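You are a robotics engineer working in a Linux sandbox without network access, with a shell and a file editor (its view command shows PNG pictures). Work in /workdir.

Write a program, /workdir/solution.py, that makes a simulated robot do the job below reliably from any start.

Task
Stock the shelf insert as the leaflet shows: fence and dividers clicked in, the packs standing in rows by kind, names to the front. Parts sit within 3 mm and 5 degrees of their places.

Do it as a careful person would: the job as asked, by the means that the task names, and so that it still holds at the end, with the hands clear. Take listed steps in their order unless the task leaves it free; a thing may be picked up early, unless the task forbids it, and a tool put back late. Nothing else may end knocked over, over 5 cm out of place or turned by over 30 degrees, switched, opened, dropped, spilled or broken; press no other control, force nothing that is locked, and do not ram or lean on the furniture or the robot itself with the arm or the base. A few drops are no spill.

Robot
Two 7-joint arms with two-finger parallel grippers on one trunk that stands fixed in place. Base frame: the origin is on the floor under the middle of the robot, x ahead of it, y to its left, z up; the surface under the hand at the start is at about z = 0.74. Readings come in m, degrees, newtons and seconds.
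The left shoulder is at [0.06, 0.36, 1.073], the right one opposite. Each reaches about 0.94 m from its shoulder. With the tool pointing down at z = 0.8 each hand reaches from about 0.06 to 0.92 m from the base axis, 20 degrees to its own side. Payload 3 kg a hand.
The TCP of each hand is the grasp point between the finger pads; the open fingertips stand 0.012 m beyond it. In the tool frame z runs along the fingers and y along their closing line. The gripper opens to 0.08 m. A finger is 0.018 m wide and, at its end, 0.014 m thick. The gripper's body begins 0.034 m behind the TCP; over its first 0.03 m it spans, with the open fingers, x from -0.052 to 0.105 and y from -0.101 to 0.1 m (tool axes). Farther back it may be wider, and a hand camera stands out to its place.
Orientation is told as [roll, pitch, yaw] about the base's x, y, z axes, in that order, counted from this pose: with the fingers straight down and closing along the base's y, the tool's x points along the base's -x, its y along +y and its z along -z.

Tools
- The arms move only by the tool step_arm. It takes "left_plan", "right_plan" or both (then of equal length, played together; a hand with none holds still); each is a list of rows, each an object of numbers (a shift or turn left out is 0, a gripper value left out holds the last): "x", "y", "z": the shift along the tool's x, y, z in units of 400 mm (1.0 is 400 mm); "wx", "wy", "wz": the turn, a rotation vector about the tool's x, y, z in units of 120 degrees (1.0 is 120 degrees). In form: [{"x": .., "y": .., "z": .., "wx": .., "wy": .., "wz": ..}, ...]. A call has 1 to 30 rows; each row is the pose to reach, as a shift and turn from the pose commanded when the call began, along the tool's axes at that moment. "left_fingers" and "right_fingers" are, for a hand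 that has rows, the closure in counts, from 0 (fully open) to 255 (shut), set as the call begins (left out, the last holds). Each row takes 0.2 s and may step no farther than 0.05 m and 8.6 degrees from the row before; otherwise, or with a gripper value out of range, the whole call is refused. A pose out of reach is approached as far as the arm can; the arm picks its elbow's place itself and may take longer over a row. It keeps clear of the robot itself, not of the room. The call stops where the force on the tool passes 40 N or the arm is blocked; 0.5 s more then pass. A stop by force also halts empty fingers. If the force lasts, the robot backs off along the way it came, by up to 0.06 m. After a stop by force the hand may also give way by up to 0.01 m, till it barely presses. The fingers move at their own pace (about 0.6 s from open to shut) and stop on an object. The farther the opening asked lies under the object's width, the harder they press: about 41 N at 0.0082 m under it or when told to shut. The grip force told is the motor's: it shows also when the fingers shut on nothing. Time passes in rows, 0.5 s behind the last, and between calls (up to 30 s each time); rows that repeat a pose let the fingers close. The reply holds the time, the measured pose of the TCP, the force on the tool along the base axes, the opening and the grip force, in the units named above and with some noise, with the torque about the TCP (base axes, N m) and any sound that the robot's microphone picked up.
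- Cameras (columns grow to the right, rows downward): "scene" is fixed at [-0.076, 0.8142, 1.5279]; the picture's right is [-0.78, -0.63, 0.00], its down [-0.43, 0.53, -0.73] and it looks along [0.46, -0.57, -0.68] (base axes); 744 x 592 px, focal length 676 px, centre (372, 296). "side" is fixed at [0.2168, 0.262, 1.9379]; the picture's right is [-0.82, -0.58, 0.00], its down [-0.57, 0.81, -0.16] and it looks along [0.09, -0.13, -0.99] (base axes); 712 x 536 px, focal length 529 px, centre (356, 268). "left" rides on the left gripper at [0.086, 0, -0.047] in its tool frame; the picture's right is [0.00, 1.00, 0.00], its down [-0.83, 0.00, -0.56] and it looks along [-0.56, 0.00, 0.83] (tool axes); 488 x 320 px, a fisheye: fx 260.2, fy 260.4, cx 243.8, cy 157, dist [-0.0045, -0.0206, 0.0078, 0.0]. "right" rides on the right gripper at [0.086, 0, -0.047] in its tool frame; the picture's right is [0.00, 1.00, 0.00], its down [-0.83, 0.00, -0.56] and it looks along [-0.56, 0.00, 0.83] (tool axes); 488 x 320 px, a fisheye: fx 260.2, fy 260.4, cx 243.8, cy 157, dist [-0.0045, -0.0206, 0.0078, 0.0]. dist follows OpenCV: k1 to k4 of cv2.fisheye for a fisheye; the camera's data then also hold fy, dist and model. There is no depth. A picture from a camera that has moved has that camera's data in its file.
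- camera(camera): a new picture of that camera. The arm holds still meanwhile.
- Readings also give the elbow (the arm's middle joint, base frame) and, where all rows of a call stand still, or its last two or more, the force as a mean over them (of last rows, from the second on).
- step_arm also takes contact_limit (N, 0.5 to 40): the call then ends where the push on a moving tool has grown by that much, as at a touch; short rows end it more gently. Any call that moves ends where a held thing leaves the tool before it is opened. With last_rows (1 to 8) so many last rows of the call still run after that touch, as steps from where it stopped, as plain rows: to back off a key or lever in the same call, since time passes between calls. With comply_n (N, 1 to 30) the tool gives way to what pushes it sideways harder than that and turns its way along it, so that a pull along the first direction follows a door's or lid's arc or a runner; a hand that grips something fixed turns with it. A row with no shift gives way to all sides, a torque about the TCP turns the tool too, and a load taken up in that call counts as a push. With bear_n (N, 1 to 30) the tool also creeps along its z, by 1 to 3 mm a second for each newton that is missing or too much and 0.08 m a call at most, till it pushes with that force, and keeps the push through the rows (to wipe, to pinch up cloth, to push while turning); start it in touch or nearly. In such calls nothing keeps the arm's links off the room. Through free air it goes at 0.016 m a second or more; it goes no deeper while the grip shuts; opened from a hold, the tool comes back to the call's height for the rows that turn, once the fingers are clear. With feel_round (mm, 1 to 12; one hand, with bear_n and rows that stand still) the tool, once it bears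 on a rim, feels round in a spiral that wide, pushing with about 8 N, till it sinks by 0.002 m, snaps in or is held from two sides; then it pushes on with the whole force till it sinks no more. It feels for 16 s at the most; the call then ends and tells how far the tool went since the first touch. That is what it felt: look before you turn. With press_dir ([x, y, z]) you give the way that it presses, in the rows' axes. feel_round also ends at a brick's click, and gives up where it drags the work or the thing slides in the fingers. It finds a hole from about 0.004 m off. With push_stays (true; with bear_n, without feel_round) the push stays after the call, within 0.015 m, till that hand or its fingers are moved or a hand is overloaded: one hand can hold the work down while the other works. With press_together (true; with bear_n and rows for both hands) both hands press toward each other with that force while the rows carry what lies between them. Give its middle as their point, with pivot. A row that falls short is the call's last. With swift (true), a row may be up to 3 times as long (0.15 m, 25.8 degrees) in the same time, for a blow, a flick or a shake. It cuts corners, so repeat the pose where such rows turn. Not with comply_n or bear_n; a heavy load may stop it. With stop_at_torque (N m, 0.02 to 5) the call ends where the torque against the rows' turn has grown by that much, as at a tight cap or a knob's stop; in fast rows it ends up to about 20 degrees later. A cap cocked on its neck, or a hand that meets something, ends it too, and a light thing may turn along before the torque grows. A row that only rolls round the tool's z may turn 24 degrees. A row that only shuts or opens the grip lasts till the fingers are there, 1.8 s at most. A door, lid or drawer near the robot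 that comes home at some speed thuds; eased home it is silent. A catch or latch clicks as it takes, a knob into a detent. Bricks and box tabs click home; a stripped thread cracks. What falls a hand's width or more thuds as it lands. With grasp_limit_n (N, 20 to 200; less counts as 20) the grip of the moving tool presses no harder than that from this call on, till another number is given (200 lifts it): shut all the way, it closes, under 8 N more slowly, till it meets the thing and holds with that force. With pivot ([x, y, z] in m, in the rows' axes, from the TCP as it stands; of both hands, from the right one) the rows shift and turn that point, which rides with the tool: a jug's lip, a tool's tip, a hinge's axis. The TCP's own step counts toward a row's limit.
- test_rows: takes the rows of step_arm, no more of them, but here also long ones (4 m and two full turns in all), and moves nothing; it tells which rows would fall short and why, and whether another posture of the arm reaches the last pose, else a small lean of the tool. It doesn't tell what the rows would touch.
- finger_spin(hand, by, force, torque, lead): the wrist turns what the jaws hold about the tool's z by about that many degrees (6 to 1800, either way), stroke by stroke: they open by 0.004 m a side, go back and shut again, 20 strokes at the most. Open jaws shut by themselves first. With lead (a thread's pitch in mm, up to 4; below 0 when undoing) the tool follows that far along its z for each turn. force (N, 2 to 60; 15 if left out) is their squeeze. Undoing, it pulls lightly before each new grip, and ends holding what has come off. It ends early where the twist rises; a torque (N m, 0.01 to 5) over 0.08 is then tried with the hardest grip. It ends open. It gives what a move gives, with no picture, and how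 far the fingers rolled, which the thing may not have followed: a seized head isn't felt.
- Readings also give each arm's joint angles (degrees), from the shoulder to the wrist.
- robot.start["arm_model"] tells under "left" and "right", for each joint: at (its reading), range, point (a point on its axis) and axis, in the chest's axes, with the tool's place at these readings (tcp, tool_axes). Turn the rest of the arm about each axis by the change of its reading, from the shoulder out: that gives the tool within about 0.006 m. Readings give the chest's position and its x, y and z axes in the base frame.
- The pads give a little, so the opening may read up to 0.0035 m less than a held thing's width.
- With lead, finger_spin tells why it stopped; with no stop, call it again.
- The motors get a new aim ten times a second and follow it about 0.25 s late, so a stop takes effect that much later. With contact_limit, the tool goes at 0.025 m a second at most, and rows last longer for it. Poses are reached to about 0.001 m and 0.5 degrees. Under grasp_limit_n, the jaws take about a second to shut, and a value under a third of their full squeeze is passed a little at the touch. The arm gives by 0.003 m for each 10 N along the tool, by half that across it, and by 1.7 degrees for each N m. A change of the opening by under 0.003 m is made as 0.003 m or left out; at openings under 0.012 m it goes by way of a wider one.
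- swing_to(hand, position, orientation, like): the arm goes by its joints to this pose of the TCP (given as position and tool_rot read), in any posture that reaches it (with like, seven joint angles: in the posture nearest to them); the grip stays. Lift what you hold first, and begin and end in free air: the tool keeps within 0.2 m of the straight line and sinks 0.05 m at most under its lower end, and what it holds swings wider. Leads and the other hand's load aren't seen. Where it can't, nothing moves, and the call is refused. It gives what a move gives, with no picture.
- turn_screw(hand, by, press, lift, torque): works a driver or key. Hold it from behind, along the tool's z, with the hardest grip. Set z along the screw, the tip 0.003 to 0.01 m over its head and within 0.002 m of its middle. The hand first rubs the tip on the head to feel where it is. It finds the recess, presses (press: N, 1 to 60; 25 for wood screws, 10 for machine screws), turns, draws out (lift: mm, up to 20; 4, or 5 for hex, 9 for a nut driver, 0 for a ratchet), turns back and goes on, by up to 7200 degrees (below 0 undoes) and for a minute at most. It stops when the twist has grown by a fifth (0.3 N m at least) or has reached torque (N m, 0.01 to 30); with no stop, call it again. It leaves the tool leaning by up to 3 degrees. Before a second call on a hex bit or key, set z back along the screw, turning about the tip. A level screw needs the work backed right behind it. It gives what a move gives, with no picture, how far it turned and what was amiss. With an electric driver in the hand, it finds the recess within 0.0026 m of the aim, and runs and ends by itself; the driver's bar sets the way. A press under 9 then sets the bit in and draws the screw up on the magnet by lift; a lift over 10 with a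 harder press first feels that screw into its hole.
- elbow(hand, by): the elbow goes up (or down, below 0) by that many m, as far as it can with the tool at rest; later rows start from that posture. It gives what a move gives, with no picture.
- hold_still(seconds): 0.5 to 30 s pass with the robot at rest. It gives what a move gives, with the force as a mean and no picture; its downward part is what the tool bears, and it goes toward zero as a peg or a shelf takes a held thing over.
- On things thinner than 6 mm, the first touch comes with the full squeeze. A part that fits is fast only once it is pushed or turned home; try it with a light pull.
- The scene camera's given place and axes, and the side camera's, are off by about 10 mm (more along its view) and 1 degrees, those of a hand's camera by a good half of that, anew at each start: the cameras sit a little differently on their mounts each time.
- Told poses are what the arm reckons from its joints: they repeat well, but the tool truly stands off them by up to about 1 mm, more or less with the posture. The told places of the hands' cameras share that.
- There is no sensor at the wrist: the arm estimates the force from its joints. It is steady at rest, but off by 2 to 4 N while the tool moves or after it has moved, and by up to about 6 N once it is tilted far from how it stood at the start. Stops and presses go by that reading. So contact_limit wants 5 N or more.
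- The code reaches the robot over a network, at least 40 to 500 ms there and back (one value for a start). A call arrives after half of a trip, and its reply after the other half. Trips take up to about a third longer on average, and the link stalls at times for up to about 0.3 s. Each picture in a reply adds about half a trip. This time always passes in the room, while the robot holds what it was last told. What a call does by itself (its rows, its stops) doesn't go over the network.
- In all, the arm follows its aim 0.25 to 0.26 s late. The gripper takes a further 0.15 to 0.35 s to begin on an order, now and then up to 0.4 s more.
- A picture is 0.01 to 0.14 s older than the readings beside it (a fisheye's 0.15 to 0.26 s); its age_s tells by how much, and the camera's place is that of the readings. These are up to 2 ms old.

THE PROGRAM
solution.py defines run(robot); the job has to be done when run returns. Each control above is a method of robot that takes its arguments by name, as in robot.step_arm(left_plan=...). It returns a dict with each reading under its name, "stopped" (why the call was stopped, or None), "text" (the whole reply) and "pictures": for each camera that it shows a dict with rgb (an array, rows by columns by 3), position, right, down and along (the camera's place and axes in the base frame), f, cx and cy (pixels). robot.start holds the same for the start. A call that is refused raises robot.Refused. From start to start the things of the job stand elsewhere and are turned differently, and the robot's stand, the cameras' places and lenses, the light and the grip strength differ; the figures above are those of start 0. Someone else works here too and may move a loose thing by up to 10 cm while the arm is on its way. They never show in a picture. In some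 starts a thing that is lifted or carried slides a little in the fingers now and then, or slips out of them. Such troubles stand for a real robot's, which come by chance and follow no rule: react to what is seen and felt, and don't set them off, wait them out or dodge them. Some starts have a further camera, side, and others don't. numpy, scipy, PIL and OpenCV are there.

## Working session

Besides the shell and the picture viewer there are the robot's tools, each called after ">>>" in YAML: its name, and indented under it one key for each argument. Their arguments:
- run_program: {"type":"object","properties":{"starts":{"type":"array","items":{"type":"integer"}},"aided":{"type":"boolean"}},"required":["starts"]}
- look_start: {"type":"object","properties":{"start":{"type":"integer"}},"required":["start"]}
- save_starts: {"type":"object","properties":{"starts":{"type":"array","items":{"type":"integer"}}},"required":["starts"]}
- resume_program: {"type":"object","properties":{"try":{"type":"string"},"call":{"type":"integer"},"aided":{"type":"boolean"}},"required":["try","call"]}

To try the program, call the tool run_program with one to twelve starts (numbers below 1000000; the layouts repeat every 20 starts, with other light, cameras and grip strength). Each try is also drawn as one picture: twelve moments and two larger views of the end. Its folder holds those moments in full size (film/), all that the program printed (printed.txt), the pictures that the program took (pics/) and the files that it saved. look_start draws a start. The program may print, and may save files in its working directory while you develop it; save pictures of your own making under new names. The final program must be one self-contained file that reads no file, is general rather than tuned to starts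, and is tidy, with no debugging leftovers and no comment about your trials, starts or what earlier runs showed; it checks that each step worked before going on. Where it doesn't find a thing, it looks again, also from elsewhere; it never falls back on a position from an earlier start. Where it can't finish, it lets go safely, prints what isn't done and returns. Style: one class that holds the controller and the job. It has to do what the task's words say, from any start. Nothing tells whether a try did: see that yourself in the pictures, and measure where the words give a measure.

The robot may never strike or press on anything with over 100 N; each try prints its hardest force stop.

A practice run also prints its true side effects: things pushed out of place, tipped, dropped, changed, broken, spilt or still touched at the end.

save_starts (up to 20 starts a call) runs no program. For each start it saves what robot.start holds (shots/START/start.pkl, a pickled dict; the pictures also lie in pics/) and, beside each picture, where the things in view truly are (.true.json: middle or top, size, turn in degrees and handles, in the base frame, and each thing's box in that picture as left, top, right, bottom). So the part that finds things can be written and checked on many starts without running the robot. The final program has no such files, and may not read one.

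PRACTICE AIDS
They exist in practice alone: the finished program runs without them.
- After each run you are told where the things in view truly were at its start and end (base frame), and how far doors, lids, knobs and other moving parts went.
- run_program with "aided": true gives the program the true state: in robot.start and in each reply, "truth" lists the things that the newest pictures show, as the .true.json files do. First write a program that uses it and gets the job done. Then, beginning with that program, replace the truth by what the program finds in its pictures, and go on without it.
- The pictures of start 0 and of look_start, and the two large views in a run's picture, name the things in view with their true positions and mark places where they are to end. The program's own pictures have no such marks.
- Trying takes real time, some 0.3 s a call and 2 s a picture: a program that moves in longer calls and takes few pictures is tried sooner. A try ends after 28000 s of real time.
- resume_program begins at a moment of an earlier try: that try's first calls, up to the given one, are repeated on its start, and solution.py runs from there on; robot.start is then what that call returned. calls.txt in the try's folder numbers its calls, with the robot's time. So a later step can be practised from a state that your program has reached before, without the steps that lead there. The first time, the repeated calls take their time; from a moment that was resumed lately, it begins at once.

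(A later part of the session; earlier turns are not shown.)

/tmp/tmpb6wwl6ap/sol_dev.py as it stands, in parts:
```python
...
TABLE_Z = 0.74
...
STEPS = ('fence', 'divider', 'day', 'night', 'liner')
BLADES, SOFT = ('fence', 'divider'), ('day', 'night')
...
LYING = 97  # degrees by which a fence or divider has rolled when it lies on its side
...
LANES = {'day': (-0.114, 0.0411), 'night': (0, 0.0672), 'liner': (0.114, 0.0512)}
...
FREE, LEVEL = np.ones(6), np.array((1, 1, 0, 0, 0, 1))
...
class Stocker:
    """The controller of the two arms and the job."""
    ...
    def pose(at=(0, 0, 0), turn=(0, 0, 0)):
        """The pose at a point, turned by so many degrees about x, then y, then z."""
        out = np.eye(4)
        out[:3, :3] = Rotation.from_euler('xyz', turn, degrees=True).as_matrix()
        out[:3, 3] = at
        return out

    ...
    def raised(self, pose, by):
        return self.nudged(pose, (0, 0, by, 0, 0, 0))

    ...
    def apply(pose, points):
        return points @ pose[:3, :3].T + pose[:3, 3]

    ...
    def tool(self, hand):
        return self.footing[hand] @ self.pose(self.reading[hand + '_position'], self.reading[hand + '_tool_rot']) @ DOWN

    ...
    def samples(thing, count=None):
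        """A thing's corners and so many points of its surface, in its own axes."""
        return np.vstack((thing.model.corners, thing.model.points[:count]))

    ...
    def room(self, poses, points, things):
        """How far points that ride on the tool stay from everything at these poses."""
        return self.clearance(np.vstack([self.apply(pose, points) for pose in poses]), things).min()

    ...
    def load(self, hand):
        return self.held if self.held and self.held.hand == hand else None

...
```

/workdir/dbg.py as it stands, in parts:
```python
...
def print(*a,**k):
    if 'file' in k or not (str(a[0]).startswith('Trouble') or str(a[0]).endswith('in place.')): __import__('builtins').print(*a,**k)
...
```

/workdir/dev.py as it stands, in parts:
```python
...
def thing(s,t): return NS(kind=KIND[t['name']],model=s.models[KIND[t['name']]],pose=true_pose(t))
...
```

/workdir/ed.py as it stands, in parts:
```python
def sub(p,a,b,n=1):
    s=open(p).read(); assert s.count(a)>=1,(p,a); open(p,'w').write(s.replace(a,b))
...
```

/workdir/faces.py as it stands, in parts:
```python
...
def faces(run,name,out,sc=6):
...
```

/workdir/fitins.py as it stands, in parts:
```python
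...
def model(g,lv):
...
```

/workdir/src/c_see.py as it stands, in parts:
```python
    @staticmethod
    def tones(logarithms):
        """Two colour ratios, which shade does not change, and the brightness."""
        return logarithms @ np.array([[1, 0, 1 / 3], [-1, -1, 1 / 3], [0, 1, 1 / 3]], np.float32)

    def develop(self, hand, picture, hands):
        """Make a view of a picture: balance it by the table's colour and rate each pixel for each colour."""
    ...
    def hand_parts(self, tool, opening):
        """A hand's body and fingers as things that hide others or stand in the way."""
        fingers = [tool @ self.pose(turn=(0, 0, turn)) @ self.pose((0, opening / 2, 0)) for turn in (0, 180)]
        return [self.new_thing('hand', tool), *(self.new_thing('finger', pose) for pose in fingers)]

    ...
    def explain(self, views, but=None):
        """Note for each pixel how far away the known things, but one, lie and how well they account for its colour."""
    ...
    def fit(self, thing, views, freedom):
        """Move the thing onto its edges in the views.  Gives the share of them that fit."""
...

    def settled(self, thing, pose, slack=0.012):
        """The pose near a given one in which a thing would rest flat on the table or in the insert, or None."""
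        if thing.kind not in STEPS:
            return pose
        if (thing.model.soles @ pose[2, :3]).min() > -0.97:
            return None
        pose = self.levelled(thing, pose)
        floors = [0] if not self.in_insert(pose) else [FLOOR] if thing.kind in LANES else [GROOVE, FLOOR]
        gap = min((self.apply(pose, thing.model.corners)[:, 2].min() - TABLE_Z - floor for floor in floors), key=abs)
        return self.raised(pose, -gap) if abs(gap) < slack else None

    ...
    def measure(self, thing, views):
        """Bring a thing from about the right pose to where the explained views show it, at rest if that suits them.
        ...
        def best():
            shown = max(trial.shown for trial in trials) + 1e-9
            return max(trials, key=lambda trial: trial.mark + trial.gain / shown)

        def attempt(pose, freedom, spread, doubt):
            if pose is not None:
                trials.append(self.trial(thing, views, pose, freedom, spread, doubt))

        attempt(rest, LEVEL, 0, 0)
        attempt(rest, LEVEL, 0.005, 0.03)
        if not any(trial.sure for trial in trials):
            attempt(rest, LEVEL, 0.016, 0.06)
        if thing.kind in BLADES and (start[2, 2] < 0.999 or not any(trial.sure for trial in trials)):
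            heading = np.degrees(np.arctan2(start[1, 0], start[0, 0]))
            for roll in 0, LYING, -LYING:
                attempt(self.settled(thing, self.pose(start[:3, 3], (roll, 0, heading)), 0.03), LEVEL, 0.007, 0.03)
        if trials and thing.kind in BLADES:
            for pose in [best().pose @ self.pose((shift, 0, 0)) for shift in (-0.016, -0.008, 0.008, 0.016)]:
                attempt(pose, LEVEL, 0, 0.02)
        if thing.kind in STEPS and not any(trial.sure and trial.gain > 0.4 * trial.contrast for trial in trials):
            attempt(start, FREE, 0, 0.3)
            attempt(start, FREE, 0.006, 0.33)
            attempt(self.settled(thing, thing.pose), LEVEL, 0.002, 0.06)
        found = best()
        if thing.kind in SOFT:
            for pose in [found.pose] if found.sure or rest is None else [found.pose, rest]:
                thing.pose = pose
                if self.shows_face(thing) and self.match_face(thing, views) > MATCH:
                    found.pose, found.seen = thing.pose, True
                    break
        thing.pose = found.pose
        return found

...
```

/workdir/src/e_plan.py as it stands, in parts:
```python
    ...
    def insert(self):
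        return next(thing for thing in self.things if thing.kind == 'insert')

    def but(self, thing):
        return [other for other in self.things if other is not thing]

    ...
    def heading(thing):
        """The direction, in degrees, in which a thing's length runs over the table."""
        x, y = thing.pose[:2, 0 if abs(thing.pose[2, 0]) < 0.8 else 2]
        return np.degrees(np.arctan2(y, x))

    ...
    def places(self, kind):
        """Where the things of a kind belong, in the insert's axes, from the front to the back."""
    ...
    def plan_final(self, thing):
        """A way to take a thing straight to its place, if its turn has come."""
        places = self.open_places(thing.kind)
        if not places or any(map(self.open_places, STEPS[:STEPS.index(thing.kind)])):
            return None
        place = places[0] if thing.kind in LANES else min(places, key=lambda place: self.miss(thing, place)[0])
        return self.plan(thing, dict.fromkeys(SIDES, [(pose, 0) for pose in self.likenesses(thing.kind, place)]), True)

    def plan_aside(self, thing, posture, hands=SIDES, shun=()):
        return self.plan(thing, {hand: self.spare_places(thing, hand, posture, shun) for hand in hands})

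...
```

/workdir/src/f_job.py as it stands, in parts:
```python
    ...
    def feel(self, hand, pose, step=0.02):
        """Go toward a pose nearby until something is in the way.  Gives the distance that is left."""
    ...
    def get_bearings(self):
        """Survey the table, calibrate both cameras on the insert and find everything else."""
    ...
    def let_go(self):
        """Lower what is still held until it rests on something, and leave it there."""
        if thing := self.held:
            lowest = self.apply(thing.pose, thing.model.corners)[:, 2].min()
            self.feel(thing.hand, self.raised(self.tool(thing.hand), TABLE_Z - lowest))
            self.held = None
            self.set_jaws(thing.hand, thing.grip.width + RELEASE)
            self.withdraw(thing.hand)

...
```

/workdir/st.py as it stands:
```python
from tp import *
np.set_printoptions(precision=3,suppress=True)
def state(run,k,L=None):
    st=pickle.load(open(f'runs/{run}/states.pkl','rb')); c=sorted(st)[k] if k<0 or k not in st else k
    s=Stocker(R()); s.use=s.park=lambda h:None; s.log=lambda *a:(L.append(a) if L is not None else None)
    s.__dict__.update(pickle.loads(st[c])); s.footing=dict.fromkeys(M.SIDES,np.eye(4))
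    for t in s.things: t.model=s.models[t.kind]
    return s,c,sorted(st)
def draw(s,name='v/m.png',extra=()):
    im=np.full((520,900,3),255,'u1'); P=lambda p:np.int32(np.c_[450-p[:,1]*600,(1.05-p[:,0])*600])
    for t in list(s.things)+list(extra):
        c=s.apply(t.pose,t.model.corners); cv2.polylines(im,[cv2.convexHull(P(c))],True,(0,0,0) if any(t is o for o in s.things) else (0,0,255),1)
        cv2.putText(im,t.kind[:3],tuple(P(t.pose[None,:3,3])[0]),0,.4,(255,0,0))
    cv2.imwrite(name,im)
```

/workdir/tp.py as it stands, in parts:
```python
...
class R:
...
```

View /workdir/v/d1054.png

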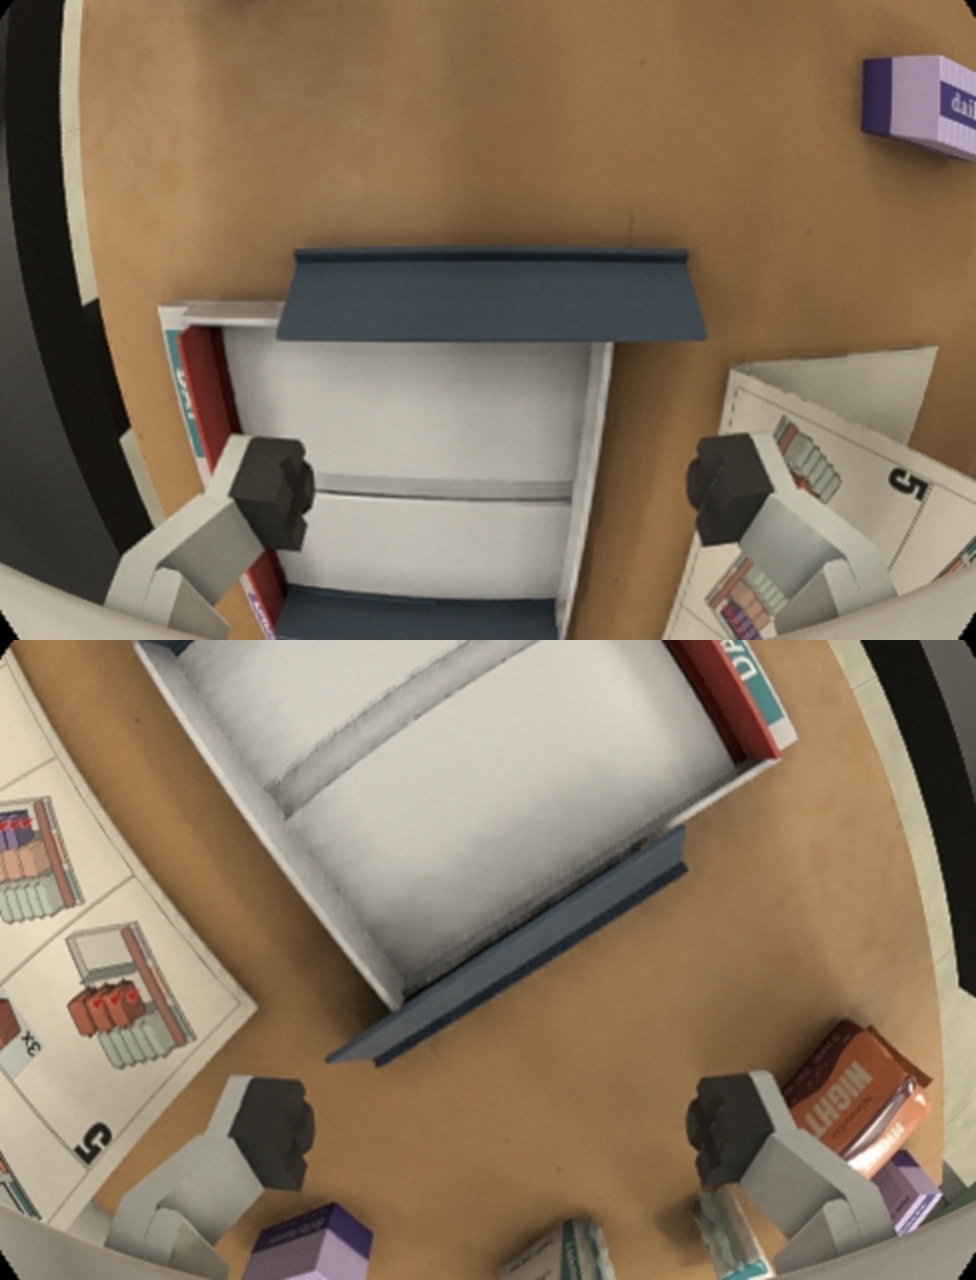

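```bash
cd /workdir; cat dev.py | head -30; cat tp.py; cat tq.py | head -50; ls runs/030_start1054/pics | grep png | tr '\n' ' '; cat dbg.py | head -80; cat xj.py
```

```text
import glob,pickle,numpy as np,cv2,time
from types import SimpleNamespace as NS
src=''.join(open(f).read() for f in sorted(glob.glob('/workdir/src/*.py')))
import os,tempfile; _d=tempfile.mkdtemp(); open(_d+'/sol_dev.py','w').write(src)
import sys; sys.path.insert(0,_d)
import sol_dev as M
from sol_dev import Stocker,Rotation
_m=Stocker.measure
def _mm(s,t,v):
    f=_m(s,t,v); t.marks=(f.gain/(f.contrast+1e-9),f.agreement,f.mark,f.shown); return f
Stocker.measure=_mm
KIND={'small day pack':'day','small night pack':'night','slim liner carton':'liner','front fence':'fence','lane divider':'divider','shelf insert':'insert','shelf insert leaflet':'leaflet'}
def true_pose(t):
    k=KIND[t['name']]; c=list(t['centre']); P=Stocker.pose
    if k=='insert': c[2]=.74
    if k=='leaflet': return P(c,(0,0,t['yaw']))@P((0,-0.02,0))
    if k=='divider':
        return P(c,(0,0,t['yaw']))@P(turn=(0,t['tilt'],0))@P(turn=(0,0,90))
    if k in('day','night') and t['tilt']==0 and c[2]<.78: c[2]=.7795
    return P(c,(0,0,t['yaw']))
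def blank():
    s=Stocker.__new__(Stocker); s.random=np.random.default_rng(0)
    s.models={k:s.build_model(v,M.PRINTS.get(k,()),k=='leaflet') for k,v in M.SHAPES.items()}
    s.palette=np.float32(list(M.COLOURS.values())); s.mount={h:np.eye(4) for h in M.SIDES}; s.balance={}
    s.table=np.array([[.24,-.8],[1,.8]]); s.things=[]
    return s
def mkview(s,sh):
    T=np.eye(4); T[:3,:3]=sh['pose'][1]; T[:3,3]=sh['pose'][0]
    p=sh['pic']; told=np.eye(4); told[:3]=np.array([p['right'],p['down'],p['along'],p['position']]).T
    C=np.eye(4); a=np.radians(34.18); C[:3]=np.array([[0,1,0],[-np.cos(a),0,-np.sin(a)],[-np.sin(a),0,np.cos(a)],[.086,0,-.047]]).T
from dev import *
LAY=pickle.load(open('lay.pkl','rb'))
class R:
    Refused=ValueError
    start={h+k:v for h,sg in M.SIDES.items() for k,v in(('_position',[.38,.5*sg,1.2]),('_tool_rot',[0,0,0]),('_joint angles',[0,0,0,0,0,0,-20]),('_width',.08))}
    def test_rows(s,**k): return dict(text='every row is in reach')
def world(n,L):
    s=Stocker(R()); s.use=lambda h:None; s.log=lambda *a:L.append(a); s.table=np.array([[.25,-.7],[1,.7]])
    s.things=[s.new_thing(KIND[t['name']],true_pose(t)) for t in LAY[n]]
    for t in s.things:
        if t.kind=='leaflet': t.pose=t.pose@s.pose((0,.02,0))
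    if not any(t.kind=='insert' for t in s.things): return None
    s.table[:,1]+=s.insert.pose[1,3]
    return s
if __name__=='__main__':
  for n in map(int,sys.argv[1:]):
    L=[]; s=world(n,L); t0=time.time()
    if not s: print(n,'no insert'); continue
    out=[]; leans=[]
    for k in range(30):
        t=s.next_thing()
        if not t: break
        t.tries+=1; p=s.plan_final(t) or s.plan_aside(t,np.eye(4))
        if not p:
            out.append(f'{t.kind} {t.pose[:2,3].round(2)} NOPLAN')
            if t.pose[2,2]<.99:
                h=s.plan_handover(t); out.append(str(L[-1]))
            if t.tries>1 or t.pose[2,2]<.99: t.pose=s.insert.pose@s.open_places(t.kind)[0]; t.clicked=t.kind in M.BLADES
            continue
        a=L[-1]
        if p.final and t.kind in M.LANES: leans.append(f'{np.degrees(np.arcsin(a[8][0][0])):.0f}/{a[5]*1000:.0f}')
        if not p.final or a[2]>1.2: out.append(f'{t.kind} {t.pose[:2,3].round(2)} {p.hand} final={p.final} c={a[2]} {a[7]}>{a[8][0]}')
        t.pose=s.insert.pose@p.goal; t.clicked=p.final and t.kind in M.BLADES
    print(n,round(time.time()-t0,1),len(s.things),' '.join(leans) if n<2 else '',*out,sep='\n   ' if out else ' ')
from tp import *
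np.set_printoptions(precision=2,suppress=True)
def mock(s,L,out):
    s.examine=lambda t,*a:[]; s.park=lambda h:None; s.n=0; s.reading=dict(R.start,time=0); s.inspected=True
    def pick(t,p,v): s.cur=t; s.pl=p
    def put(g,final=False):
        t=s.cur
        if not final: out.append(f'aside {t.kind} {t.pose[:2,3]}>{(s.insert.pose@g)[:2,3]} up={g[2,2]:.0f}')
        t.pose=s.insert.pose@g; t.clicked=final and t.kind in M.BLADES
    def slide(t,p): out.append(f'drag {t.kind} {s.between(p.start,p.end)[[0,1,5]]*100}'); t.pose=p.end@np.linalg.inv(p.start)@t.pose; t.slides+=1
    def ho(t,p,v):
        out.append('handover '+t.kind+' '+str(L[-1][1:6])); h=s.other(p.hand)
        t.pose=s.insert.pose@s.spare_places(t,h,np.eye(4))[0][0]
    s.pick,s.put,s.slide,s.hand_over=pick,put,slide,ho
def play(s,L,n=30):
    out=[]; mock(s,L,out); t0=time.time()
    for k in range(n):
        try:
            if not (t:=s.next_thing()): break
            s.stock(t); s.setbacks=0
        except RuntimeError as e:
            out.append(str(e)); s.setbacks+=1
            if s.setbacks>2: break
    return out+[round(time.time()-t0)]
if __name__=='__main__':
  for n in map(int,sys.argv[1:]):
    L=[]; s=world(n,L)
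    print(n,*play(s,L),sep='\n  ')
000_left.png 000_right.png 000_scene.png 000_side.png 005_left.png 007_left.png 010_left.png 012_left.png 015_left.png 017_left.png 020_left.png 022_left.png 026_left.png 030_left.png 033_left.png 037_left.png 040_left.png 044_left.png 047_left.png 052_right.png 055_right.png 057_right.png 060_right.png 062_right.png 065_right.png 067_right.png 070_right.png 073_right.png 077_right.png 080_right.png 084_right.png 087_right.png 090_right.png 094_right.png 098_right.png 103_right.png 106_right.png 115_right.png 129_left.png 132_left.png 136_left.png 139_left.png 142_left.png 145_left.png 149_left.png 156_right.png 159_right.png 162_right.png 165_right.png 169_right.png 172_right.png 175_right.png 182_left.png 185_left.png 188_left.png 201_left.png 204_left.png 207_left.png 214_right.png 217_right.png 220_right.png 228_right.png 241_left.png 244_left.png 248_left.png 251_left.png 254_left.png 257_left.png 260_left.png 267_right.png 270_right.png 273_right.png 277_right.png 280_right.png 283_right.png 286_right.png 293_left.png 297_left.png 302_left.png 306_left.png 317_left.png 320_left.png 324_left.png 331_left.png 334_left.png 345_left.png 348_left.png 352_left.png 358_left.png 364_right.png 377_right.png 382_left.png 386_left.png 392_left.png 396_left.png 402_left.png 406_left.png 411_left.png 415_left.png 422_left.png 426_left.png 431_left.png 436_left.png 441_left.png 445_left.png 452_left.png 456_left.png 461_left.png 465_left.png 471_left.png 475_left.png 481_left.png 485_left.png 491_left.png 495_left.png 500_left.png 504_left.png 511_left.png 515_left.png 520_left.png 524_left.png 

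# ======== development additions
import pickle, traceback, time as _time
KIND={'small day pack':'day','small night pack':'night','slim liner carton':'liner','front fence':'fence','lane divider':'divider','shelf insert':'insert'}
def _fmt(x):
    if isinstance(x,np.ndarray): return '['+' '.join(_fmt(v) for v in x.tolist())+']'
    if isinstance(x,(tuple,list)): return '('+' '.join(_fmt(v) for v in x)+')'
    if isinstance(x,(float,np.floating)): return '%.4g'%x
    return str(x)
class Spy:
    def __init__(s,r,o): s.r=r; s.o=o; s.start=r.start; s.Refused=r.Refused
    def __getattr__(s,n):
        f=getattr(s.r,n)
        def g(**k):
            s.o.calls+=1; rep=f(**k)
            if 'truth' in rep: s.o.see_truth(rep['truth'])
            if 'passed its limit' in str(rep.get('stopped')): s.o.log('FORCE',rep['time'],[f.name for f in traceback.extract_stack()[-6:-1]])
            if n=='step_arm' and 'out of reach' in rep['text']:
                h=[h for h in SIDES if h+'_plan' in k][0]; s.o.log('SHORT',h,rep['time'],len(k[h+'_plan']),[f.name for f in traceback.extract_stack()[-6:-2]],rep[h+'_position'],rep[h+'_joint angles'],rep['text'].split('arm can')[-1][:80].replace('\n',' '))
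            if n=='test_rows' and 'every row' not in rep['text']: s.o.log('unreached',rep['text'][rep['text'].find('(row'):][:60].replace('\n',' '))
            if 'thud' in rep.get('text',''): s.o.log('THUD',rep.get('time'))
            return rep
        return g
class Dev(Stocker):
    def __init__(s,robot):
        s.T=[]; s.fresh=[]; s.lines=open('log.txt','w'); s.shots=[]; s.n=0; s.calls=0; s.states={}
        super().__init__(Spy(robot,s)); s.see_truth(robot.start.get('truth',[]))
    def see_truth(s,tr):
        s.fresh=[t for t in tr if t['name'] in KIND]
        for t in s.fresh:
            if t['name']=='shelf insert': s.TI=t
    def log(s,*a): print(*map(_fmt,a),file=s.lines,flush=True)
    def log2(s,*a):
        if not a[2] and a[4][2]>.25 or s.reading['time']>200: s.log(' guess',*a)
    def match_face(s,*a):
        s.score=super().match_face(*a); return s.score
    def measure(s,t,v):
        s.score=0; f=super().measure(t,v)
        t.marks=(round(f.gain/(f.contrast+1e-9),2),round(f.agreement,2),round(f.mark,2),round(f.shown,2),bool(f.sure),round(float(s.score),2)); return f
    def look(s,hand):
        v=super().look(hand); s.n+=1
        s.shots.append(dict(hand=hand,pic=v.lens,tool=s.tool(hand),other=(s.tool(s.other(hand)),s.opening(s.other(hand))),width=s.opening(hand),truth=s.fresh,time=s.reading['time'],things=[(t.kind,t.pose.copy(),t is s.held) for t in s.things],mount=s.mount[hand].copy(),footing=s.footing[hand]))
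        return v
    KEEP=('mount','balance','table','things','last_seen','parked','searched','inspected','setbacks','anchored','TI','footing')
    def advance(s):
        for t in s.things: t.model=None
        s.states[s.calls]=pickle.dumps({k:getattr(s,k) for k in s.KEEP if hasattr(s,k)})
        for t in s.things: t.model=s.models[t.kind]
        if s.reading['time']>3300: s.log('CAP'); print('capped'); return False
        s.log('call',s.calls); return super().advance()
    def restore(s,run,call):
        s.__dict__.update(pickle.loads(pickle.load(open(f'/workdir/runs/{run}/states.pkl','rb'))[call])); s.calls=call
        for t in s.things: t.model=s.models[t.kind]
    def tr(s,thing):
        c=[t for t in s.fresh if KIND[t['name']]==thing.kind]
        return min(c,key=lambda t:np.linalg.norm(t['centre']-thing.pose[:3,3])) if c else None
    def truth_error(s,thing,rel=False):
        t=s.tr(thing)
        if t is None: return ''
        d=thing.pose[:3,3]-t['centre']
        if rel: d[:2]-=s.insert.pose[:2,3]-s.TI['centre'][:2]
        if thing.kind=='insert': d[2]=0
        y=np.degrees(np.arctan2(thing.pose[1,0],thing.pose[0,0]))-t['yaw']-90*(thing.kind=='divider'); m=360 if thing.kind in LANES else 180
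        return 'err'+_fmt(np.r_[d*1000,(y+m/2)%m-m/2].round(1))+('tilt%s'%t['tilt'] if t['tilt'] else '')
    def truth_miss(s,thing,goal):
        t=s.tr(thing)
        if t is None: return ''
        g=(s.pose((*s.TI['centre'][:2],.74),(0,0,s.TI['yaw']))@goal)[:3,3]
        return 'TRUE'+_fmt(np.r_[(t['centre']-g)*1000,t['yaw'],t['tilt']].round(1))
def print(*a,**k):
    if 'file' in k or not (str(a[0]).startswith('Trouble') or str(a[0]).endswith('in place.')): __import__('builtins').print(*a,**k)
def run(robot):
    s=Dev(robot); import os; s.log(os.getcwd()); t0=_time.process_time()
    try: (experiment(s) if 'experiment' in globals() else s.run())
    except BaseException: s.log(traceback.format_exc()); print(traceback.format_exc()[-200:])
    s.log('end',s.reading['time'],s.n,_time.process_time()-t0); pickle.dump(s.shots,open('shots.pkl','wb')); pickle.dump(s.states,open('states.pkl','wb'))
def experiment(s):
    import os
    n=int(os.getcwd().split('start')[1]); rng=np.random.default_rng(n); put=s.put
    if n<5000: return s.run()
    todo=set(rng.choice(np.arange(0,18),5,replace=False).tolist()); count=[-1]
    def put2(goal,final=False):
        t=s.held; count[0]+=1
        if count[0] in todo:
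            hand=t.hand; st=s.way_to(hand,s.aim(goal))[:-1]
            poses=s.route(hand,[s.here(hand),*st],.01,3); inv=np.linalg.inv(t.grip.pose)
            high=[i for i,p in enumerate(poses) if p[2,3]>SAFE_Z]
            over=[i for i in high if s.in_insert(poses[i]@inv,0.04)]
            pool=over if over and rng.random()<.6 else high
            if pool and len(st)>1:
                i=pool[rng.integers(len(pool))]; a,b=poses[max(high[0],i-4)],poses[min(len(poses)-1,i+4)]
                s.drive(hand,st[:-1]+[s.station(hand,a,st[-1][5])],.03)
                s.held=None; s.move(hand,b,.025,**s.jaws(hand,.08)); s.set_jaws(hand,.08); t.pose=b@inv; s.forget(t)
                s.log('#### drop',count[0],t.kind,(np.linalg.inv(s.insert.pose)@t.pose)[:3,3].round(3),round(np.degrees(np.arctan2(t.pose[1,0],t.pose[0,0]))),s.reading['time'])
                raise RuntimeError('dropped')
        return put(goal,final)
    s.put=put2; s.run()
```

```bash
cd /workdir; cat > off.py <<'E'
"""offline replay from a final run's pics"""
from st import *
import json
from PIL import Image
def pic(run,f):
    p=json.load(open(f'runs/{run}/pics/{f}.json')); p['rgb']=np.array(Image.open(f'runs/{run}/pics/{f}.png').convert('RGB')); return p
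def view(s,run,f):
    p=pic(run,f); told=np.eye(4); told[:3]=np.array([p['right'],p['down'],p['along'],p['position']]).T
    C=np.eye(4); a=np.radians(34.18); C[:3]=np.array([[0,1,0],[-np.cos(a),0,-np.sin(a)],[-np.sin(a),0,np.cos(a)],[.086,0,-.047]]).T
    return s.develop(f.split('_')[1],p,s.hand_parts(told@np.linalg.inv(C),.08))
def names(run): return sorted((f.split('/')[-1][:-4] for f in glob.glob(f'runs/{run}/pics/*.png') if 'left' in f or 'right' in f),key=lambda f:int(f.split('_')[0]))[2:]
def boot(run,L):
    s=Stocker(R()); s.use=s.park=lambda h:None; s.log=lambda *a:L.append(a); s.log2=lambda *a:None
    N=names(run); V={h:[view(s,run,f) for f in N if h in f][:15] for h in M.SIDES}; it={h:iter((v[:8],v[8:])) for h,v in V.items()}
    s.survey=lambda h:next(it[h]); s.orbit=lambda h,i:next(it[h]); s.get_bearings(); return s
if __name__=='__main__':
    L=[]; run=sys.argv[1]; s=boot(run,L)
    for t in s.things: t.model=None
    pickle.dump({k:getattr(s,k) for k in ('mount','balance','table','things','footing')},open(f'runs/{run}/boot.pkl','wb'))
    for t in s.things: print(t.kind,t.pose[:3,3],round(s.heading(t)))
E
time python off.py 030_start1054
cat > o2.py <<'E'
from off import *
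from tq import mock
run='030_start1054'
def base():
    L=[]; s=Stocker(R()); s.use=s.park=lambda h:None; s.log=lambda *a:L.append(a); s.log2=lambda *a:None
    s.__dict__.update(pickle.load(open(f'runs/{run}/boot.pkl','rb')))
    for t in s.things: t.model=s.models[t.kind]
    f=[t for t in s.things if t.kind=='fence'][0]; f.pose=s.insert.pose@s.places('fence')[0]; f.clicked=True
    ds=sorted([t for t in s.things if t.kind=='divider'],key=lambda t:t.pose[1,3]); ds[0].pose=s.insert.pose@s.places('divider')[1]; ds[0].clicked=True
    return s,ds[1],L
if __name__=='__main__':
  s,d,L=base()
  for pair in (('302_left','306_left'),('382_left','386_left'),('511_left','515_left'),('520_left','524_left')):
    V=[view(s,run,f) for f in pair]
    for r in (0,15,25,35,60):
        d.pose=s.pose((.503,.185,.765),(r,0,1)); s.explain(V,d); f=s.measure(d,V)
        print(pair[0],r,d.pose[:3,3]*1000,Rotation.from_matrix(d.pose[:3,:3]).as_euler('xyz',degrees=True).round(1),f.sure,round(f.mark,2),round(f.gain/f.shown,2),'settled',s.settled(d,d.pose) is not None, round(s.room([d.pose],s.samples(d),s.but(d))*1000,1))
E
time python o2.py
```

```text
Traceback (most recent call last):
  File "/workdir/off.py", line 17, in <module>
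    L=[]; run=sys.argv[1]; s=boot(run,L)
                             ~~~~^^^^^^^
  File "/workdir/off.py", line 15, in boot
    s.survey=lambda h:next(it[h]); s.orbit=lambda h,i:next(it[h]); s.get_bearings(); return s
                                                                   ~~~~~~~~~~~~~~^^
  File "/tmp/tmp5ch99nsg/sol_dev.py", line 1720, in get_bearings
    self.log('calibrated', share, self.truth_error(insert))
                                  ^^^^^^^^^^^^^^^^
AttributeError: 'Stocker' object has no attribute 'truth_error'

real	0m8.611s
user	0m8.518s
sys	0m0.357s
Traceback (most recent call last):
  File "/workdir/o2.py", line 12, in <module>
    s,d,L=base()
          ~~~~^^
  File "/workdir/o2.py", line 6, in base
    s.__dict__.update(pickle.load(open(f'runs/{run}/boot.pkl','rb')))
                                  ~~~~^^^^^^^^^^^^^^^^^^^^^^^^^^^^^
FileNotFoundError: [Errno 2] No such file or directory: 'runs/030_start1054/boot.pkl'

real	0m0.404s
user	0m0.557s
sys	0m0.036s
```

```bash
cd /workdir; sed -i 's/^import json/import json\nStocker.truth_error=Stocker.truth_miss=lambda *a,**k:""; Stocker.n=0/' off.py; time python off.py 030_start1054; time python o2.py
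```

```text
insert [0.435 0.    0.74 ] -90
leaflet [ 0.733 -0.066  0.873] -87
fence [ 0.596 -0.081  0.758] -89
liner [0.605 0.294 0.774] 0
liner [ 0.626 -0.397  0.774] -13
liner [ 0.489 -0.507  0.774] -154
liner [0.349 0.579 0.774] -140
night [ 0.346 -0.283  0.779] -176
night [ 0.341 -0.456  0.779] 167
night [0.37  0.397 0.779] 21
day [0.461 0.294 0.779] 165
day [0.333 0.249 0.779] -175
day [ 0.479 -0.282  0.779] -173
day [ 0.488 -0.371  0.779] -11
day [0.613 0.421 0.779] 19
divider [ 0.468 -0.211  0.766] 179
divider [0.504 0.205 0.766] 0
302_left 0 [503.41 185.43 764.6 ] [26.  -0.2  0.9] True 0.53 0.82 settled False -2.6
302_left 15 [503.48 184.67 763.94] [29.2 -0.5  1. ] True 0.57 0.83 settled False -3.5
302_left 25 [503.43 184.9  764.4 ] [30.9 -0.2  0.8] True 0.6 0.82 settled False -2.3
302_left 35 [503.42 184.85 764.35] [31.4 -0.2  0.8] True 0.6 0.83 settled False -2.3
302_left 60 [503.5  183.96 763.52] [36.9 -0.1  0.8] True 0.54 0.84 settled False -2.2
382_left 0 [501.85 177.1  745.35] [97.4  0.   1.2] True 0.65 0.82 settled True -5.5
382_left 15 [505.09 177.16 745.35] [97.4  0.   1.1] True 0.66 0.81 settled True -5.5
382_left 25 [502.79 177.14 745.35] [97.4  0.   1.2] True 0.66 0.82 settled True -5.5
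382_left 35 [505.03 177.17 745.35] [97.4  0.   1.1] True 0.66 0.81 settled True -5.5
382_left 60 [505.08 177.16 745.35] [97.4  0.   1.1] True 0.66 0.81 settled True -5.5
511_left 0 [504.76 177.12 745.35] [97.4  0.   1.1] True 0.66 0.81 settled True -5.5
511_left 15 [504.75 177.13 745.35] [97.4  0.   1.1] True 0.67 0.81 settled True -5.5
511_left 25 [504.75 177.12 745.35] [97.4  0.   1.1] True 0.66 0.81 settled True -5.5
511_left 35 [500.31 177.03 745.35] [97.4  0.   1.1] True 0.66 0.83 settled True -5.5
511_left 60 [504.74 177.12 745.35] [97.4  0.   1.1] True 0.67 0.81 settled True -5.5
520_left 0 [505.07 177.33 745.35] [97.4 -0.   1.3] True 0.64 0.81 settled True -5.5
520_left 15 [504.99 177.34 745.35] [97.4  0.   1.3] True 0.65 0.81 settled True -5.5
520_left 25 [505.05 177.35 745.35] [97.4  0.   1.3] True 0.64 0.81 settled True -5.5
520_left 35 [505.   177.34 745.35] [97.4  0.   1.3] True 0.65 0.81 settled True -5.5
520_left 60 [504.81 177.36 745.35] [97.4  0.   1.2] True 0.63 0.81 settled True -5.5
real	0m40.637s
user	0m58.931s
sys	0m1.250s

real	0m11.927s
user	0m14.875s
sys	0m0.083s
```

```bash
cd /workdir; cp -r src src_030; cat ed.py; grep -n "def trial" -A 16 src/c_see.py; grep -n "def examine" -A 28 src/*.py; grep -n "self.examine" src/*.py
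```

```text
def sub(p,a,b,n=1):
    s=open(p).read(); assert s.count(a)>=1,(p,a); open(p,'w').write(s.replace(a,b))
def cut(p,a,b,new):
    s=open(p).read(); i=s.index(a); j=s.index(b,i) if b else len(s); open(p,'w').write(s[:i]+new+s[j:])
A,B,C,D,E,F=['src/%s.py'%n for n in('a_head','b_geom','c_see','d_arm','e_plan','f_job')]
275:    def trial(self, thing, views, pose, freedom, spread, doubt):
276-        """Fit a thing from one guess, which is off by about spread, and judge how well the views bear that out."""
277-        if spread:
278-            pose = self.evolve(thing.model, pose[None], views, freedom * np.repeat((spread, spread * 10), 3))
279-        thing.pose = pose
280-        share = self.fit(thing, views, freedom)
281-        found, (read, due) = self.rating(thing, views), self.read_print(thing.model, thing.pose, views)
282-        found.pose, found.mark = thing.pose, share - doubt
283-        coloured = found.shown > 0.03 and found.gain > 0.15 * found.contrast and found.agreement > 0.5
284-        glossy = thing.kind in BLADES and share > 0.7 and found.agreement > 0.2  # its edges tell more than its colour
285-        found.seen = coloured or glossy
286-        found.sure = (coloured and found.gain > 0.08 * found.shown and found.agreement > 0.55
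287-                      and read > 0.2 * due - 1e-6 and share > EDGE_SHARES.get(thing.kind, 0.62))
288-        return found
289-
290-    def measure(self, thing, views):
291-        """Bring a thing from about the right pose to where the explained views show it, at rest if that suits them.
src/f_job.py:9:    def examine(self, thing, least=1):
src/f_job.py-10-        """Look closely at a thing, at least so many times: where it is and which way it faces.  Gives the views."""
src/f_job.py-11-        hand, point = self.nearer(thing.pose[:3, 3]), thing.pose[:3, 3]
src/f_job.py-12-        across, views, seen_from = self.heading(thing) + 90, [], []
src/f_job.py-13-        tilts = (42, 30) if thing.kind in LANES and self.place_of(thing) is None else (20, 32)
src/f_job.py-14-        for turns in (0, 180), (180, 0, 145, -145, 35, -35), (90, -90, 55, -55, 125, -125), (-90, 90, -55, 55):
src/f_job.py-15-            poses = [self.facing(point, 0.15 + 1.1 * thing.model.radius + more, tilt, across + turn)
src/f_job.py-16-                     for more, tilt, turn in product((0, 0.06), tilts, turns)]
src/f_job.py-17-            poses = [pose for pose in poses if all(pose[:2, 1] @ other[:2, 1] < 0.9 for other in seen_from)]
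src/f_job.py-18-            new = self.look_from(hand, sorted(poses, key=lambda pose: self.strain(hand, pose) > 0.85))
src/f_job.py-19-            if not new:
src/f_job.py-20-                continue
src/f_job.py-21-            views, seen_from = views + new, seen_from + [self.tool(hand)]
src/f_job.py-22-            self.confirm(thing, views, new)
src/f_job.py-23-            read, due = self.read_print(thing.model, thing.pose, views)
src/f_job.py-24-            upright = thing.pose[2, 2] > 0.99 and read >= 0.15 * due
src/f_job.py-25-            margin = self.orient(thing, views, upright)
src/f_job.py-26-            self.log('examine', thing.kind, thing.marks, margin, self.truth_error(thing, self.in_insert(thing.pose)))
src/f_job.py-27-            if margin > 0.025 and len(views) >= max(least, 1 if upright and thing.kind in LANES else 2):
src/f_job.py-28-                thing.margin = 0.03
src/f_job.py-29-                break
src/f_job.py-30-        if views and thing.kind in LANES and thing.pose[2, 2] < 0.99 and not self.measure(thing, views).sure:
src/f_job.py-31-            other = self.turned_about(thing, views)
src/f_job.py-32-            thing.pose = other.pose if other.trial.sure else thing.pose
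src/f_job.py-33-            self.log('TURNED', other.trial.sure, other.marks, self.truth_error(thing))
src/f_job.py-34-        return views
src/f_job.py-35-
src/f_job.py-36-    def feel(self, hand, pose, step=0.02):
src/f_job.py-37-        """Go toward a pose nearby until something is in the way.  Gives the distance that is left."""
src/f_job.py:250:        views = self.examine(thing, 2 if self.in_insert(thing.pose) else 1)
src/f_job.py:280:                views = self.examine(other)
```

```bash
cd /workdir; python - <<'E'
from ed import *
sub(C,"""        share = self.fit(thing, views, freedom)
        found, (read""","""        share = self.fit(thing, views, freedom)
        if freedom is LEVEL and thing.kind in STEPS and self.sunk(thing):
            share /= 2
        found, (read""")
sub(C,"""    def trial(self, thing, views""",'''    def sunk(self, thing):
        """Whether a thing's pose reaches into the insert, as when it seems to lie flat but leans on the rim."""
        return self.room([thing.pose], self.samples(thing, 300), [self.insert]) < -0.0035

    def trial(self, thing, views''')
sub(F,"""            if margin > 0.025 and len(views) >= max(least, 1 if upright and thing.kind in LANES else 2):
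""","""            needed = max(least, (1 if upright else 2) + (thing.kind in BLADES)) + self.setbacks
            if margin > 0.025 and len(views) >= min(needed, 4):
""")
sub(F,'''        """Look closely at a thing, at least so many times: where it is and which way it faces.  Gives the views."""
''','''        """Look closely at a thing: where it is and which way it faces.  Gives the views.

        It takes at least so many of them, and more if the thing has fallen or the last steps came to nothing.
        """
''')
E
cat > o3.py <<'E'
from o2 import *
s,d,L=base()
for pair in (('302_left','306_left'),('382_left','386_left'),('511_left','515_left'),('520_left','524_left'),('511_left',),('515_left',),('382_left','386_left','248_left')):
    V=[view(s,run,f) for f in pair]
    for p in (s.pose((.503,.185,.765),(30,0,1)),s.pose((.504,.1772,.74535),(97.4,0,1))):
        d.pose=p; s.explain(V,d); f=s.measure(d,V)
        print(pair,d.pose[:3,3]*1000,Rotation.from_matrix(d.pose[:3,:3]).as_euler('xyz',degrees=True).round(1),f.sure,round(f.mark,2),round(f.gain/f.shown,2),'settled',s.settled(d,d.pose) is not None, round(s.room([d.pose],s.samples(d),s.but(d))*1000,1))
for r in (22,26,30,34,38):
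    d.pose=s.pose((.5034,.185,.7644),(r,0,1)); t0=time.time(); p=s.plan_final(d) or s.plan_aside(d,np.eye(4)); print(r,p and L[-1],round(time.time()-t0,1))
E
time python o3.py
```

```text
('302_left', '306_left') [503.43 184.87 764.37] [31.2 -0.2  0.8] True 0.6 0.83 settled False -2.3
('302_left', '306_left') [503.73 185.88 766.  ] [0. 0. 5.] False 0.32 0.81 settled True -2.4
('382_left', '386_left') [503.67 185.49 763.92] [30.3  0.1  0.9] True 0.54 0.89 settled False -2.6
('382_left', '386_left') [504.91 177.23 744.24] [100.8   0.3   1. ] True 0.4 0.82 settled True -4.1
('511_left', '515_left') [503.18 185.44 763.91] [30.6 -0.   0.9] True 0.56 0.9 settled False -2.6
('511_left', '515_left') [504.82 177.2  744.49] [100.8   0.1   1. ] True 0.39 0.82 settled True -3.9
('520_left', '524_left') [503.13 185.41 763.16] [30.6  0.1  1. ] True 0.54 0.9 settled False -3.5
('520_left', '524_left') [504.94 177.26 743.33] [100.3   0.4   1.1] True 0.4 0.83 settled True -4.0
('511_left',) [502.76 185.25 763.72] [29.6 -0.6  1.2] True 0.69 0.93 settled False -3.9
('511_left',) [505.05 177.61 746.5 ] [100.    2.4   0.5] True 0.43 0.95 settled True -6.9
('515_left',) [504.12 181.99 771.3 ] [32.4  4.2  2.7] True 0.5 0.8 settled False -2.2
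('515_left',) [504.53 178.7  740.24] [95.8  2.6  2. ] True 0.63 0.69 settled True -10.2
('382_left', '386_left', '248_left') [503.84 185.53 764.12] [30.3  0.3  0.8] True 0.55 0.89 settled False -2.8
('382_left', '386_left', '248_left') [503.71 178.02 741.76] [91.1  0.3  1.1] True 0.45 0.82 settled True -6.4
22 ('plan', 'left', np.float64(0.78), 0, 0.004, 0.016, array([0.  , 0.  , 0.02]), array([-0.  ,  0.24, -0.97]), array([[ 0.  ,  0.  , -1.  ],
       [ 0.45,  0.06,  0.8 ]])) 0.2
26 ('plan', 'left', np.float64(1.1), 0, 0.004, 0.016, array([0.  , 0.  , 0.02]), array([-0.  ,  0.17, -0.98]), array([[ 0.  ,  0.  , -1.  ],
       [ 0.45,  0.06,  0.8 ]])) 0.2
30 ('plan', 'left', np.float64(1.32), 0, 0.004, 0.016, array([0.  , 0.  , 0.02]), array([-0.  ,  0.24, -0.97]), array([[ 0.  ,  0.  , -1.  ],
       [ 0.45,  0.06,  0.8 ]])) 0.2
34 ('plan', 'right', np.float64(1.69), 0, 0.004, 0.011, array([0.  , 0.  , 0.03]), array([-0.01,  0.31, -0.95]), array([[ 0.  ,  0.  , -1.  ],
       [ 0.45,  0.06,  0.8 ]])) 0.3
38 ('plan', 'right', np.float64(2.06), 0, 0.004, 0.011, array([-0.03,  0.  ,  0.03]), array([-0.01,  0.5 , -0.87]), array([[ 0.  ,  0.  , -1.  ],
       [ 0.48,  0.06,  0.8 ]])) 0.5
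real	0m12.731s
user	0m14.841s
sys	0m0.052s
```

```bash
cd /workdir; python - <<'E'
from ed import *
sub(C,"""        if thing.kind in BLADES and (start[2, 2] < 0.999 or not any(trial.sure for trial in trials)):
            heading = np.degrees(np.arctan2(start[1, 0], start[0, 0]))
            for roll in 0, LYING, -LYING:
                attempt(self.settled(thing, self.pose(start[:3, 3], (roll, 0, heading)), 0.03), LEVEL, 0.007, 0.03)
""","""        def rolled(roll):
            pose = self.pose(start[:3, 3], (roll, 0, np.degrees(np.arctan2(start[1, 0], start[0, 0]))))
            return self.raised(pose, self.lowest(thing, start) - self.lowest(thing, pose))

        attempt(rest, LEVEL, 0, 0)
        attempt(rest, LEVEL, 0.005, 0.03)
        if not any(trial.sure for trial in trials):
            attempt(rest, LEVEL, 0.016, 0.06)
        if thing.kind in BLADES and (start[2, 2] < 0.999 or not any(trial.sure for trial in trials)):
            for roll in 0, LYING, -LYING:
                attempt(self.settled(thing, rolled(roll), 0.03), LEVEL, 0.007, 0.03)
""")
sub(C,"""        attempt(rest, LEVEL, 0, 0)
        attempt(rest, LEVEL, 0.005, 0.03)
        if not any(trial.sure for trial in trials):
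            attempt(rest, LEVEL, 0.016, 0.06)
        def rolled""","""        def rolled""")
sub(C,"""            attempt(self.settled(thing, thing.pose), LEVEL, 0.002, 0.06)
""","""            attempt(self.settled(thing, thing.pose), LEVEL, 0.002, 0.06)
            for roll in (30, -30, 60, -60) if thing.kind in BLADES else ():
                attempt(rolled(roll), FREE, 0.006, 0.33)
""")
sub(C,"""    def settled(self, thing, pose, slack""","""    @staticmethod
    def lowest(thing, pose):
        return (thing.model.corners @ pose[2, :3]).min() + pose[2, 3]

    def settled(self, thing, pose, slack""")
sub(C,"""        gap = min((self.apply(pose, thing.model.corners)[:, 2].min() - TABLE_Z - floor for floor in floors), key=abs)""",
"""        gap = min((self.lowest(thing, pose) - TABLE_Z - floor for floor in floors), key=abs)""")
sub(F,"""            lowest = self.apply(thing.pose, thing.model.corners)[:, 2].min()
            self.feel(thing.hand, self.raised(self.tool(thing.hand), TABLE_Z - lowest))""",
"""            self.feel(thing.hand, self.raised(self.tool(thing.hand), TABLE_Z - self.lowest(thing, thing.pose)))""")
E
grep -n "def measure" -A 48 src/c_see.py; time python o3.py | head -14
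```

```text
300:    def measure(self, thing, views):
301-        """Bring a thing from about the right pose to where the explained views show it, at rest if that suits them.
302-
303-        Gives the best trial, which tells whether the thing is seen there, and whether that is sure.
304-        """
305-        start, rest, trials = thing.pose, self.settled(thing, thing.pose), []
306-
307-        def best():
308-            shown = max(trial.shown for trial in trials) + 1e-9
309-            return max(trials, key=lambda trial: trial.mark + trial.gain / shown)
310-
311-        def attempt(pose, freedom, spread, doubt):
312-            if pose is not None:
313-                trials.append(self.trial(thing, views, pose, freedom, spread, doubt))
314-
315-        def rolled(roll):
316-            pose = self.pose(start[:3, 3], (roll, 0, np.degrees(np.arctan2(start[1, 0], start[0, 0]))))
317-            return self.raised(pose, self.lowest(thing, start) - self.lowest(thing, pose))
318-
319-        attempt(rest, LEVEL, 0, 0)
320-        attempt(rest, LEVEL, 0.005, 0.03)
321-        if not any(trial.sure for trial in trials):
322-            attempt(rest, LEVEL, 0.016, 0.06)
323-        if thing.kind in BLADES and (start[2, 2] < 0.999 or not any(trial.sure for trial in trials)):
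324-            for roll in 0, LYING, -LYING:
325-                attempt(self.settled(thing, rolled(roll), 0.03), LEVEL, 0.007, 0.03)
326-        if trials and thing.kind in BLADES:
327-            for pose in [best().pose @ self.pose((shift, 0, 0)) for shift in (-0.016, -0.008, 0.008, 0.016)]:
328-                attempt(pose, LEVEL, 0, 0.02)
329-        if thing.kind in STEPS and not any(trial.sure and trial.gain > 0.4 * trial.contrast for trial in trials):
330-            attempt(start, FREE, 0, 0.3)
331-            attempt(start, FREE, 0.006, 0.33)
332-            attempt(self.settled(thing, thing.pose), LEVEL, 0.002, 0.06)
333-            for roll in (30, -30, 60, -60) if thing.kind in BLADES else ():
334-                attempt(rolled(roll), FREE, 0.006, 0.33)
335-        found = best()
336-        if thing.kind in SOFT:
337-            for pose in [found.pose] if found.sure or rest is None else [found.pose, rest]:
338-                thing.pose = pose
339-                if self.shows_face(thing) and self.match_face(thing, views) > MATCH:
340-                    found.pose, found.seen = thing.pose, True
341-                    break
342-        thing.pose = found.pose
343-        return found
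344-
345-    def read_print(self, model, pose, views):
346-        """How much of a model's print the views show at a pose, and how much they would if it were there."""
347-        ink = self.tones(np.log(self.palette[model.tints] + 6)) * TONE_WEIGHTS
348-        inner = (np.abs(model.points) > model.high - 0.005).sum(1) == 1
('302_left', '306_left') [503.43 184.87 764.37] [31.2 -0.2  0.8] True 0.6 0.83 settled False -2.3
('302_left', '306_left') [503.42 184.86 764.36] [31.3 -0.2  0.8] True 0.57 0.83 settled False -2.3
('382_left', '386_left') [503.67 185.49 763.92] [30.3  0.1  0.9] True 0.54 0.89 settled False -2.6
('382_left', '386_left') [503.17 185.26 762.85] [31.7 -0.4  1. ] True 0.55 0.88 settled False -4.3
('511_left', '515_left') [503.18 185.44 763.91] [30.6 -0.   0.9] True 0.56 0.9 settled False -2.6
('511_left', '515_left') [502.88 185.34 763.03] [31.6 -0.3  1. ] True 0.52 0.9 settled False -3.8
('520_left', '524_left') [503.13 185.41 763.16] [30.6  0.1  1. ] True 0.54 0.9 settled False -3.5
('520_left', '524_left') [502.65 185.24 762.53] [31.4 -0.3  1. ] True 0.52 0.9 settled False -4.3
('511_left',) [502.76 185.25 763.72] [29.6 -0.6  1.2] True 0.69 0.93 settled False -3.9
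('511_left',) [502.75 185.25 763.72] [29.6 -0.6  1.2] True 0.66 0.93 settled False -3.9
('515_left',) [503.64 183.13 768.43] [32.3  2.5  2.1] True 0.53 0.82 settled False -2.2
('515_left',) [509.13 182.66 769.47] [32.8  7.1  3.9] True 0.54 0.83 settled False -9.0
('382_left', '386_left', '248_left') [503.84 185.53 764.12] [30.3  0.3  0.8] True 0.55 0.89 settled False -2.8
('382_left', '386_left', '248_left') [503.84 185.53 764.12] [30.3  0.2  0.8] True 0.52 0.89 settled False -2.8
real	0m21.071s
user	0m22.398s
sys	0m0.067s
```

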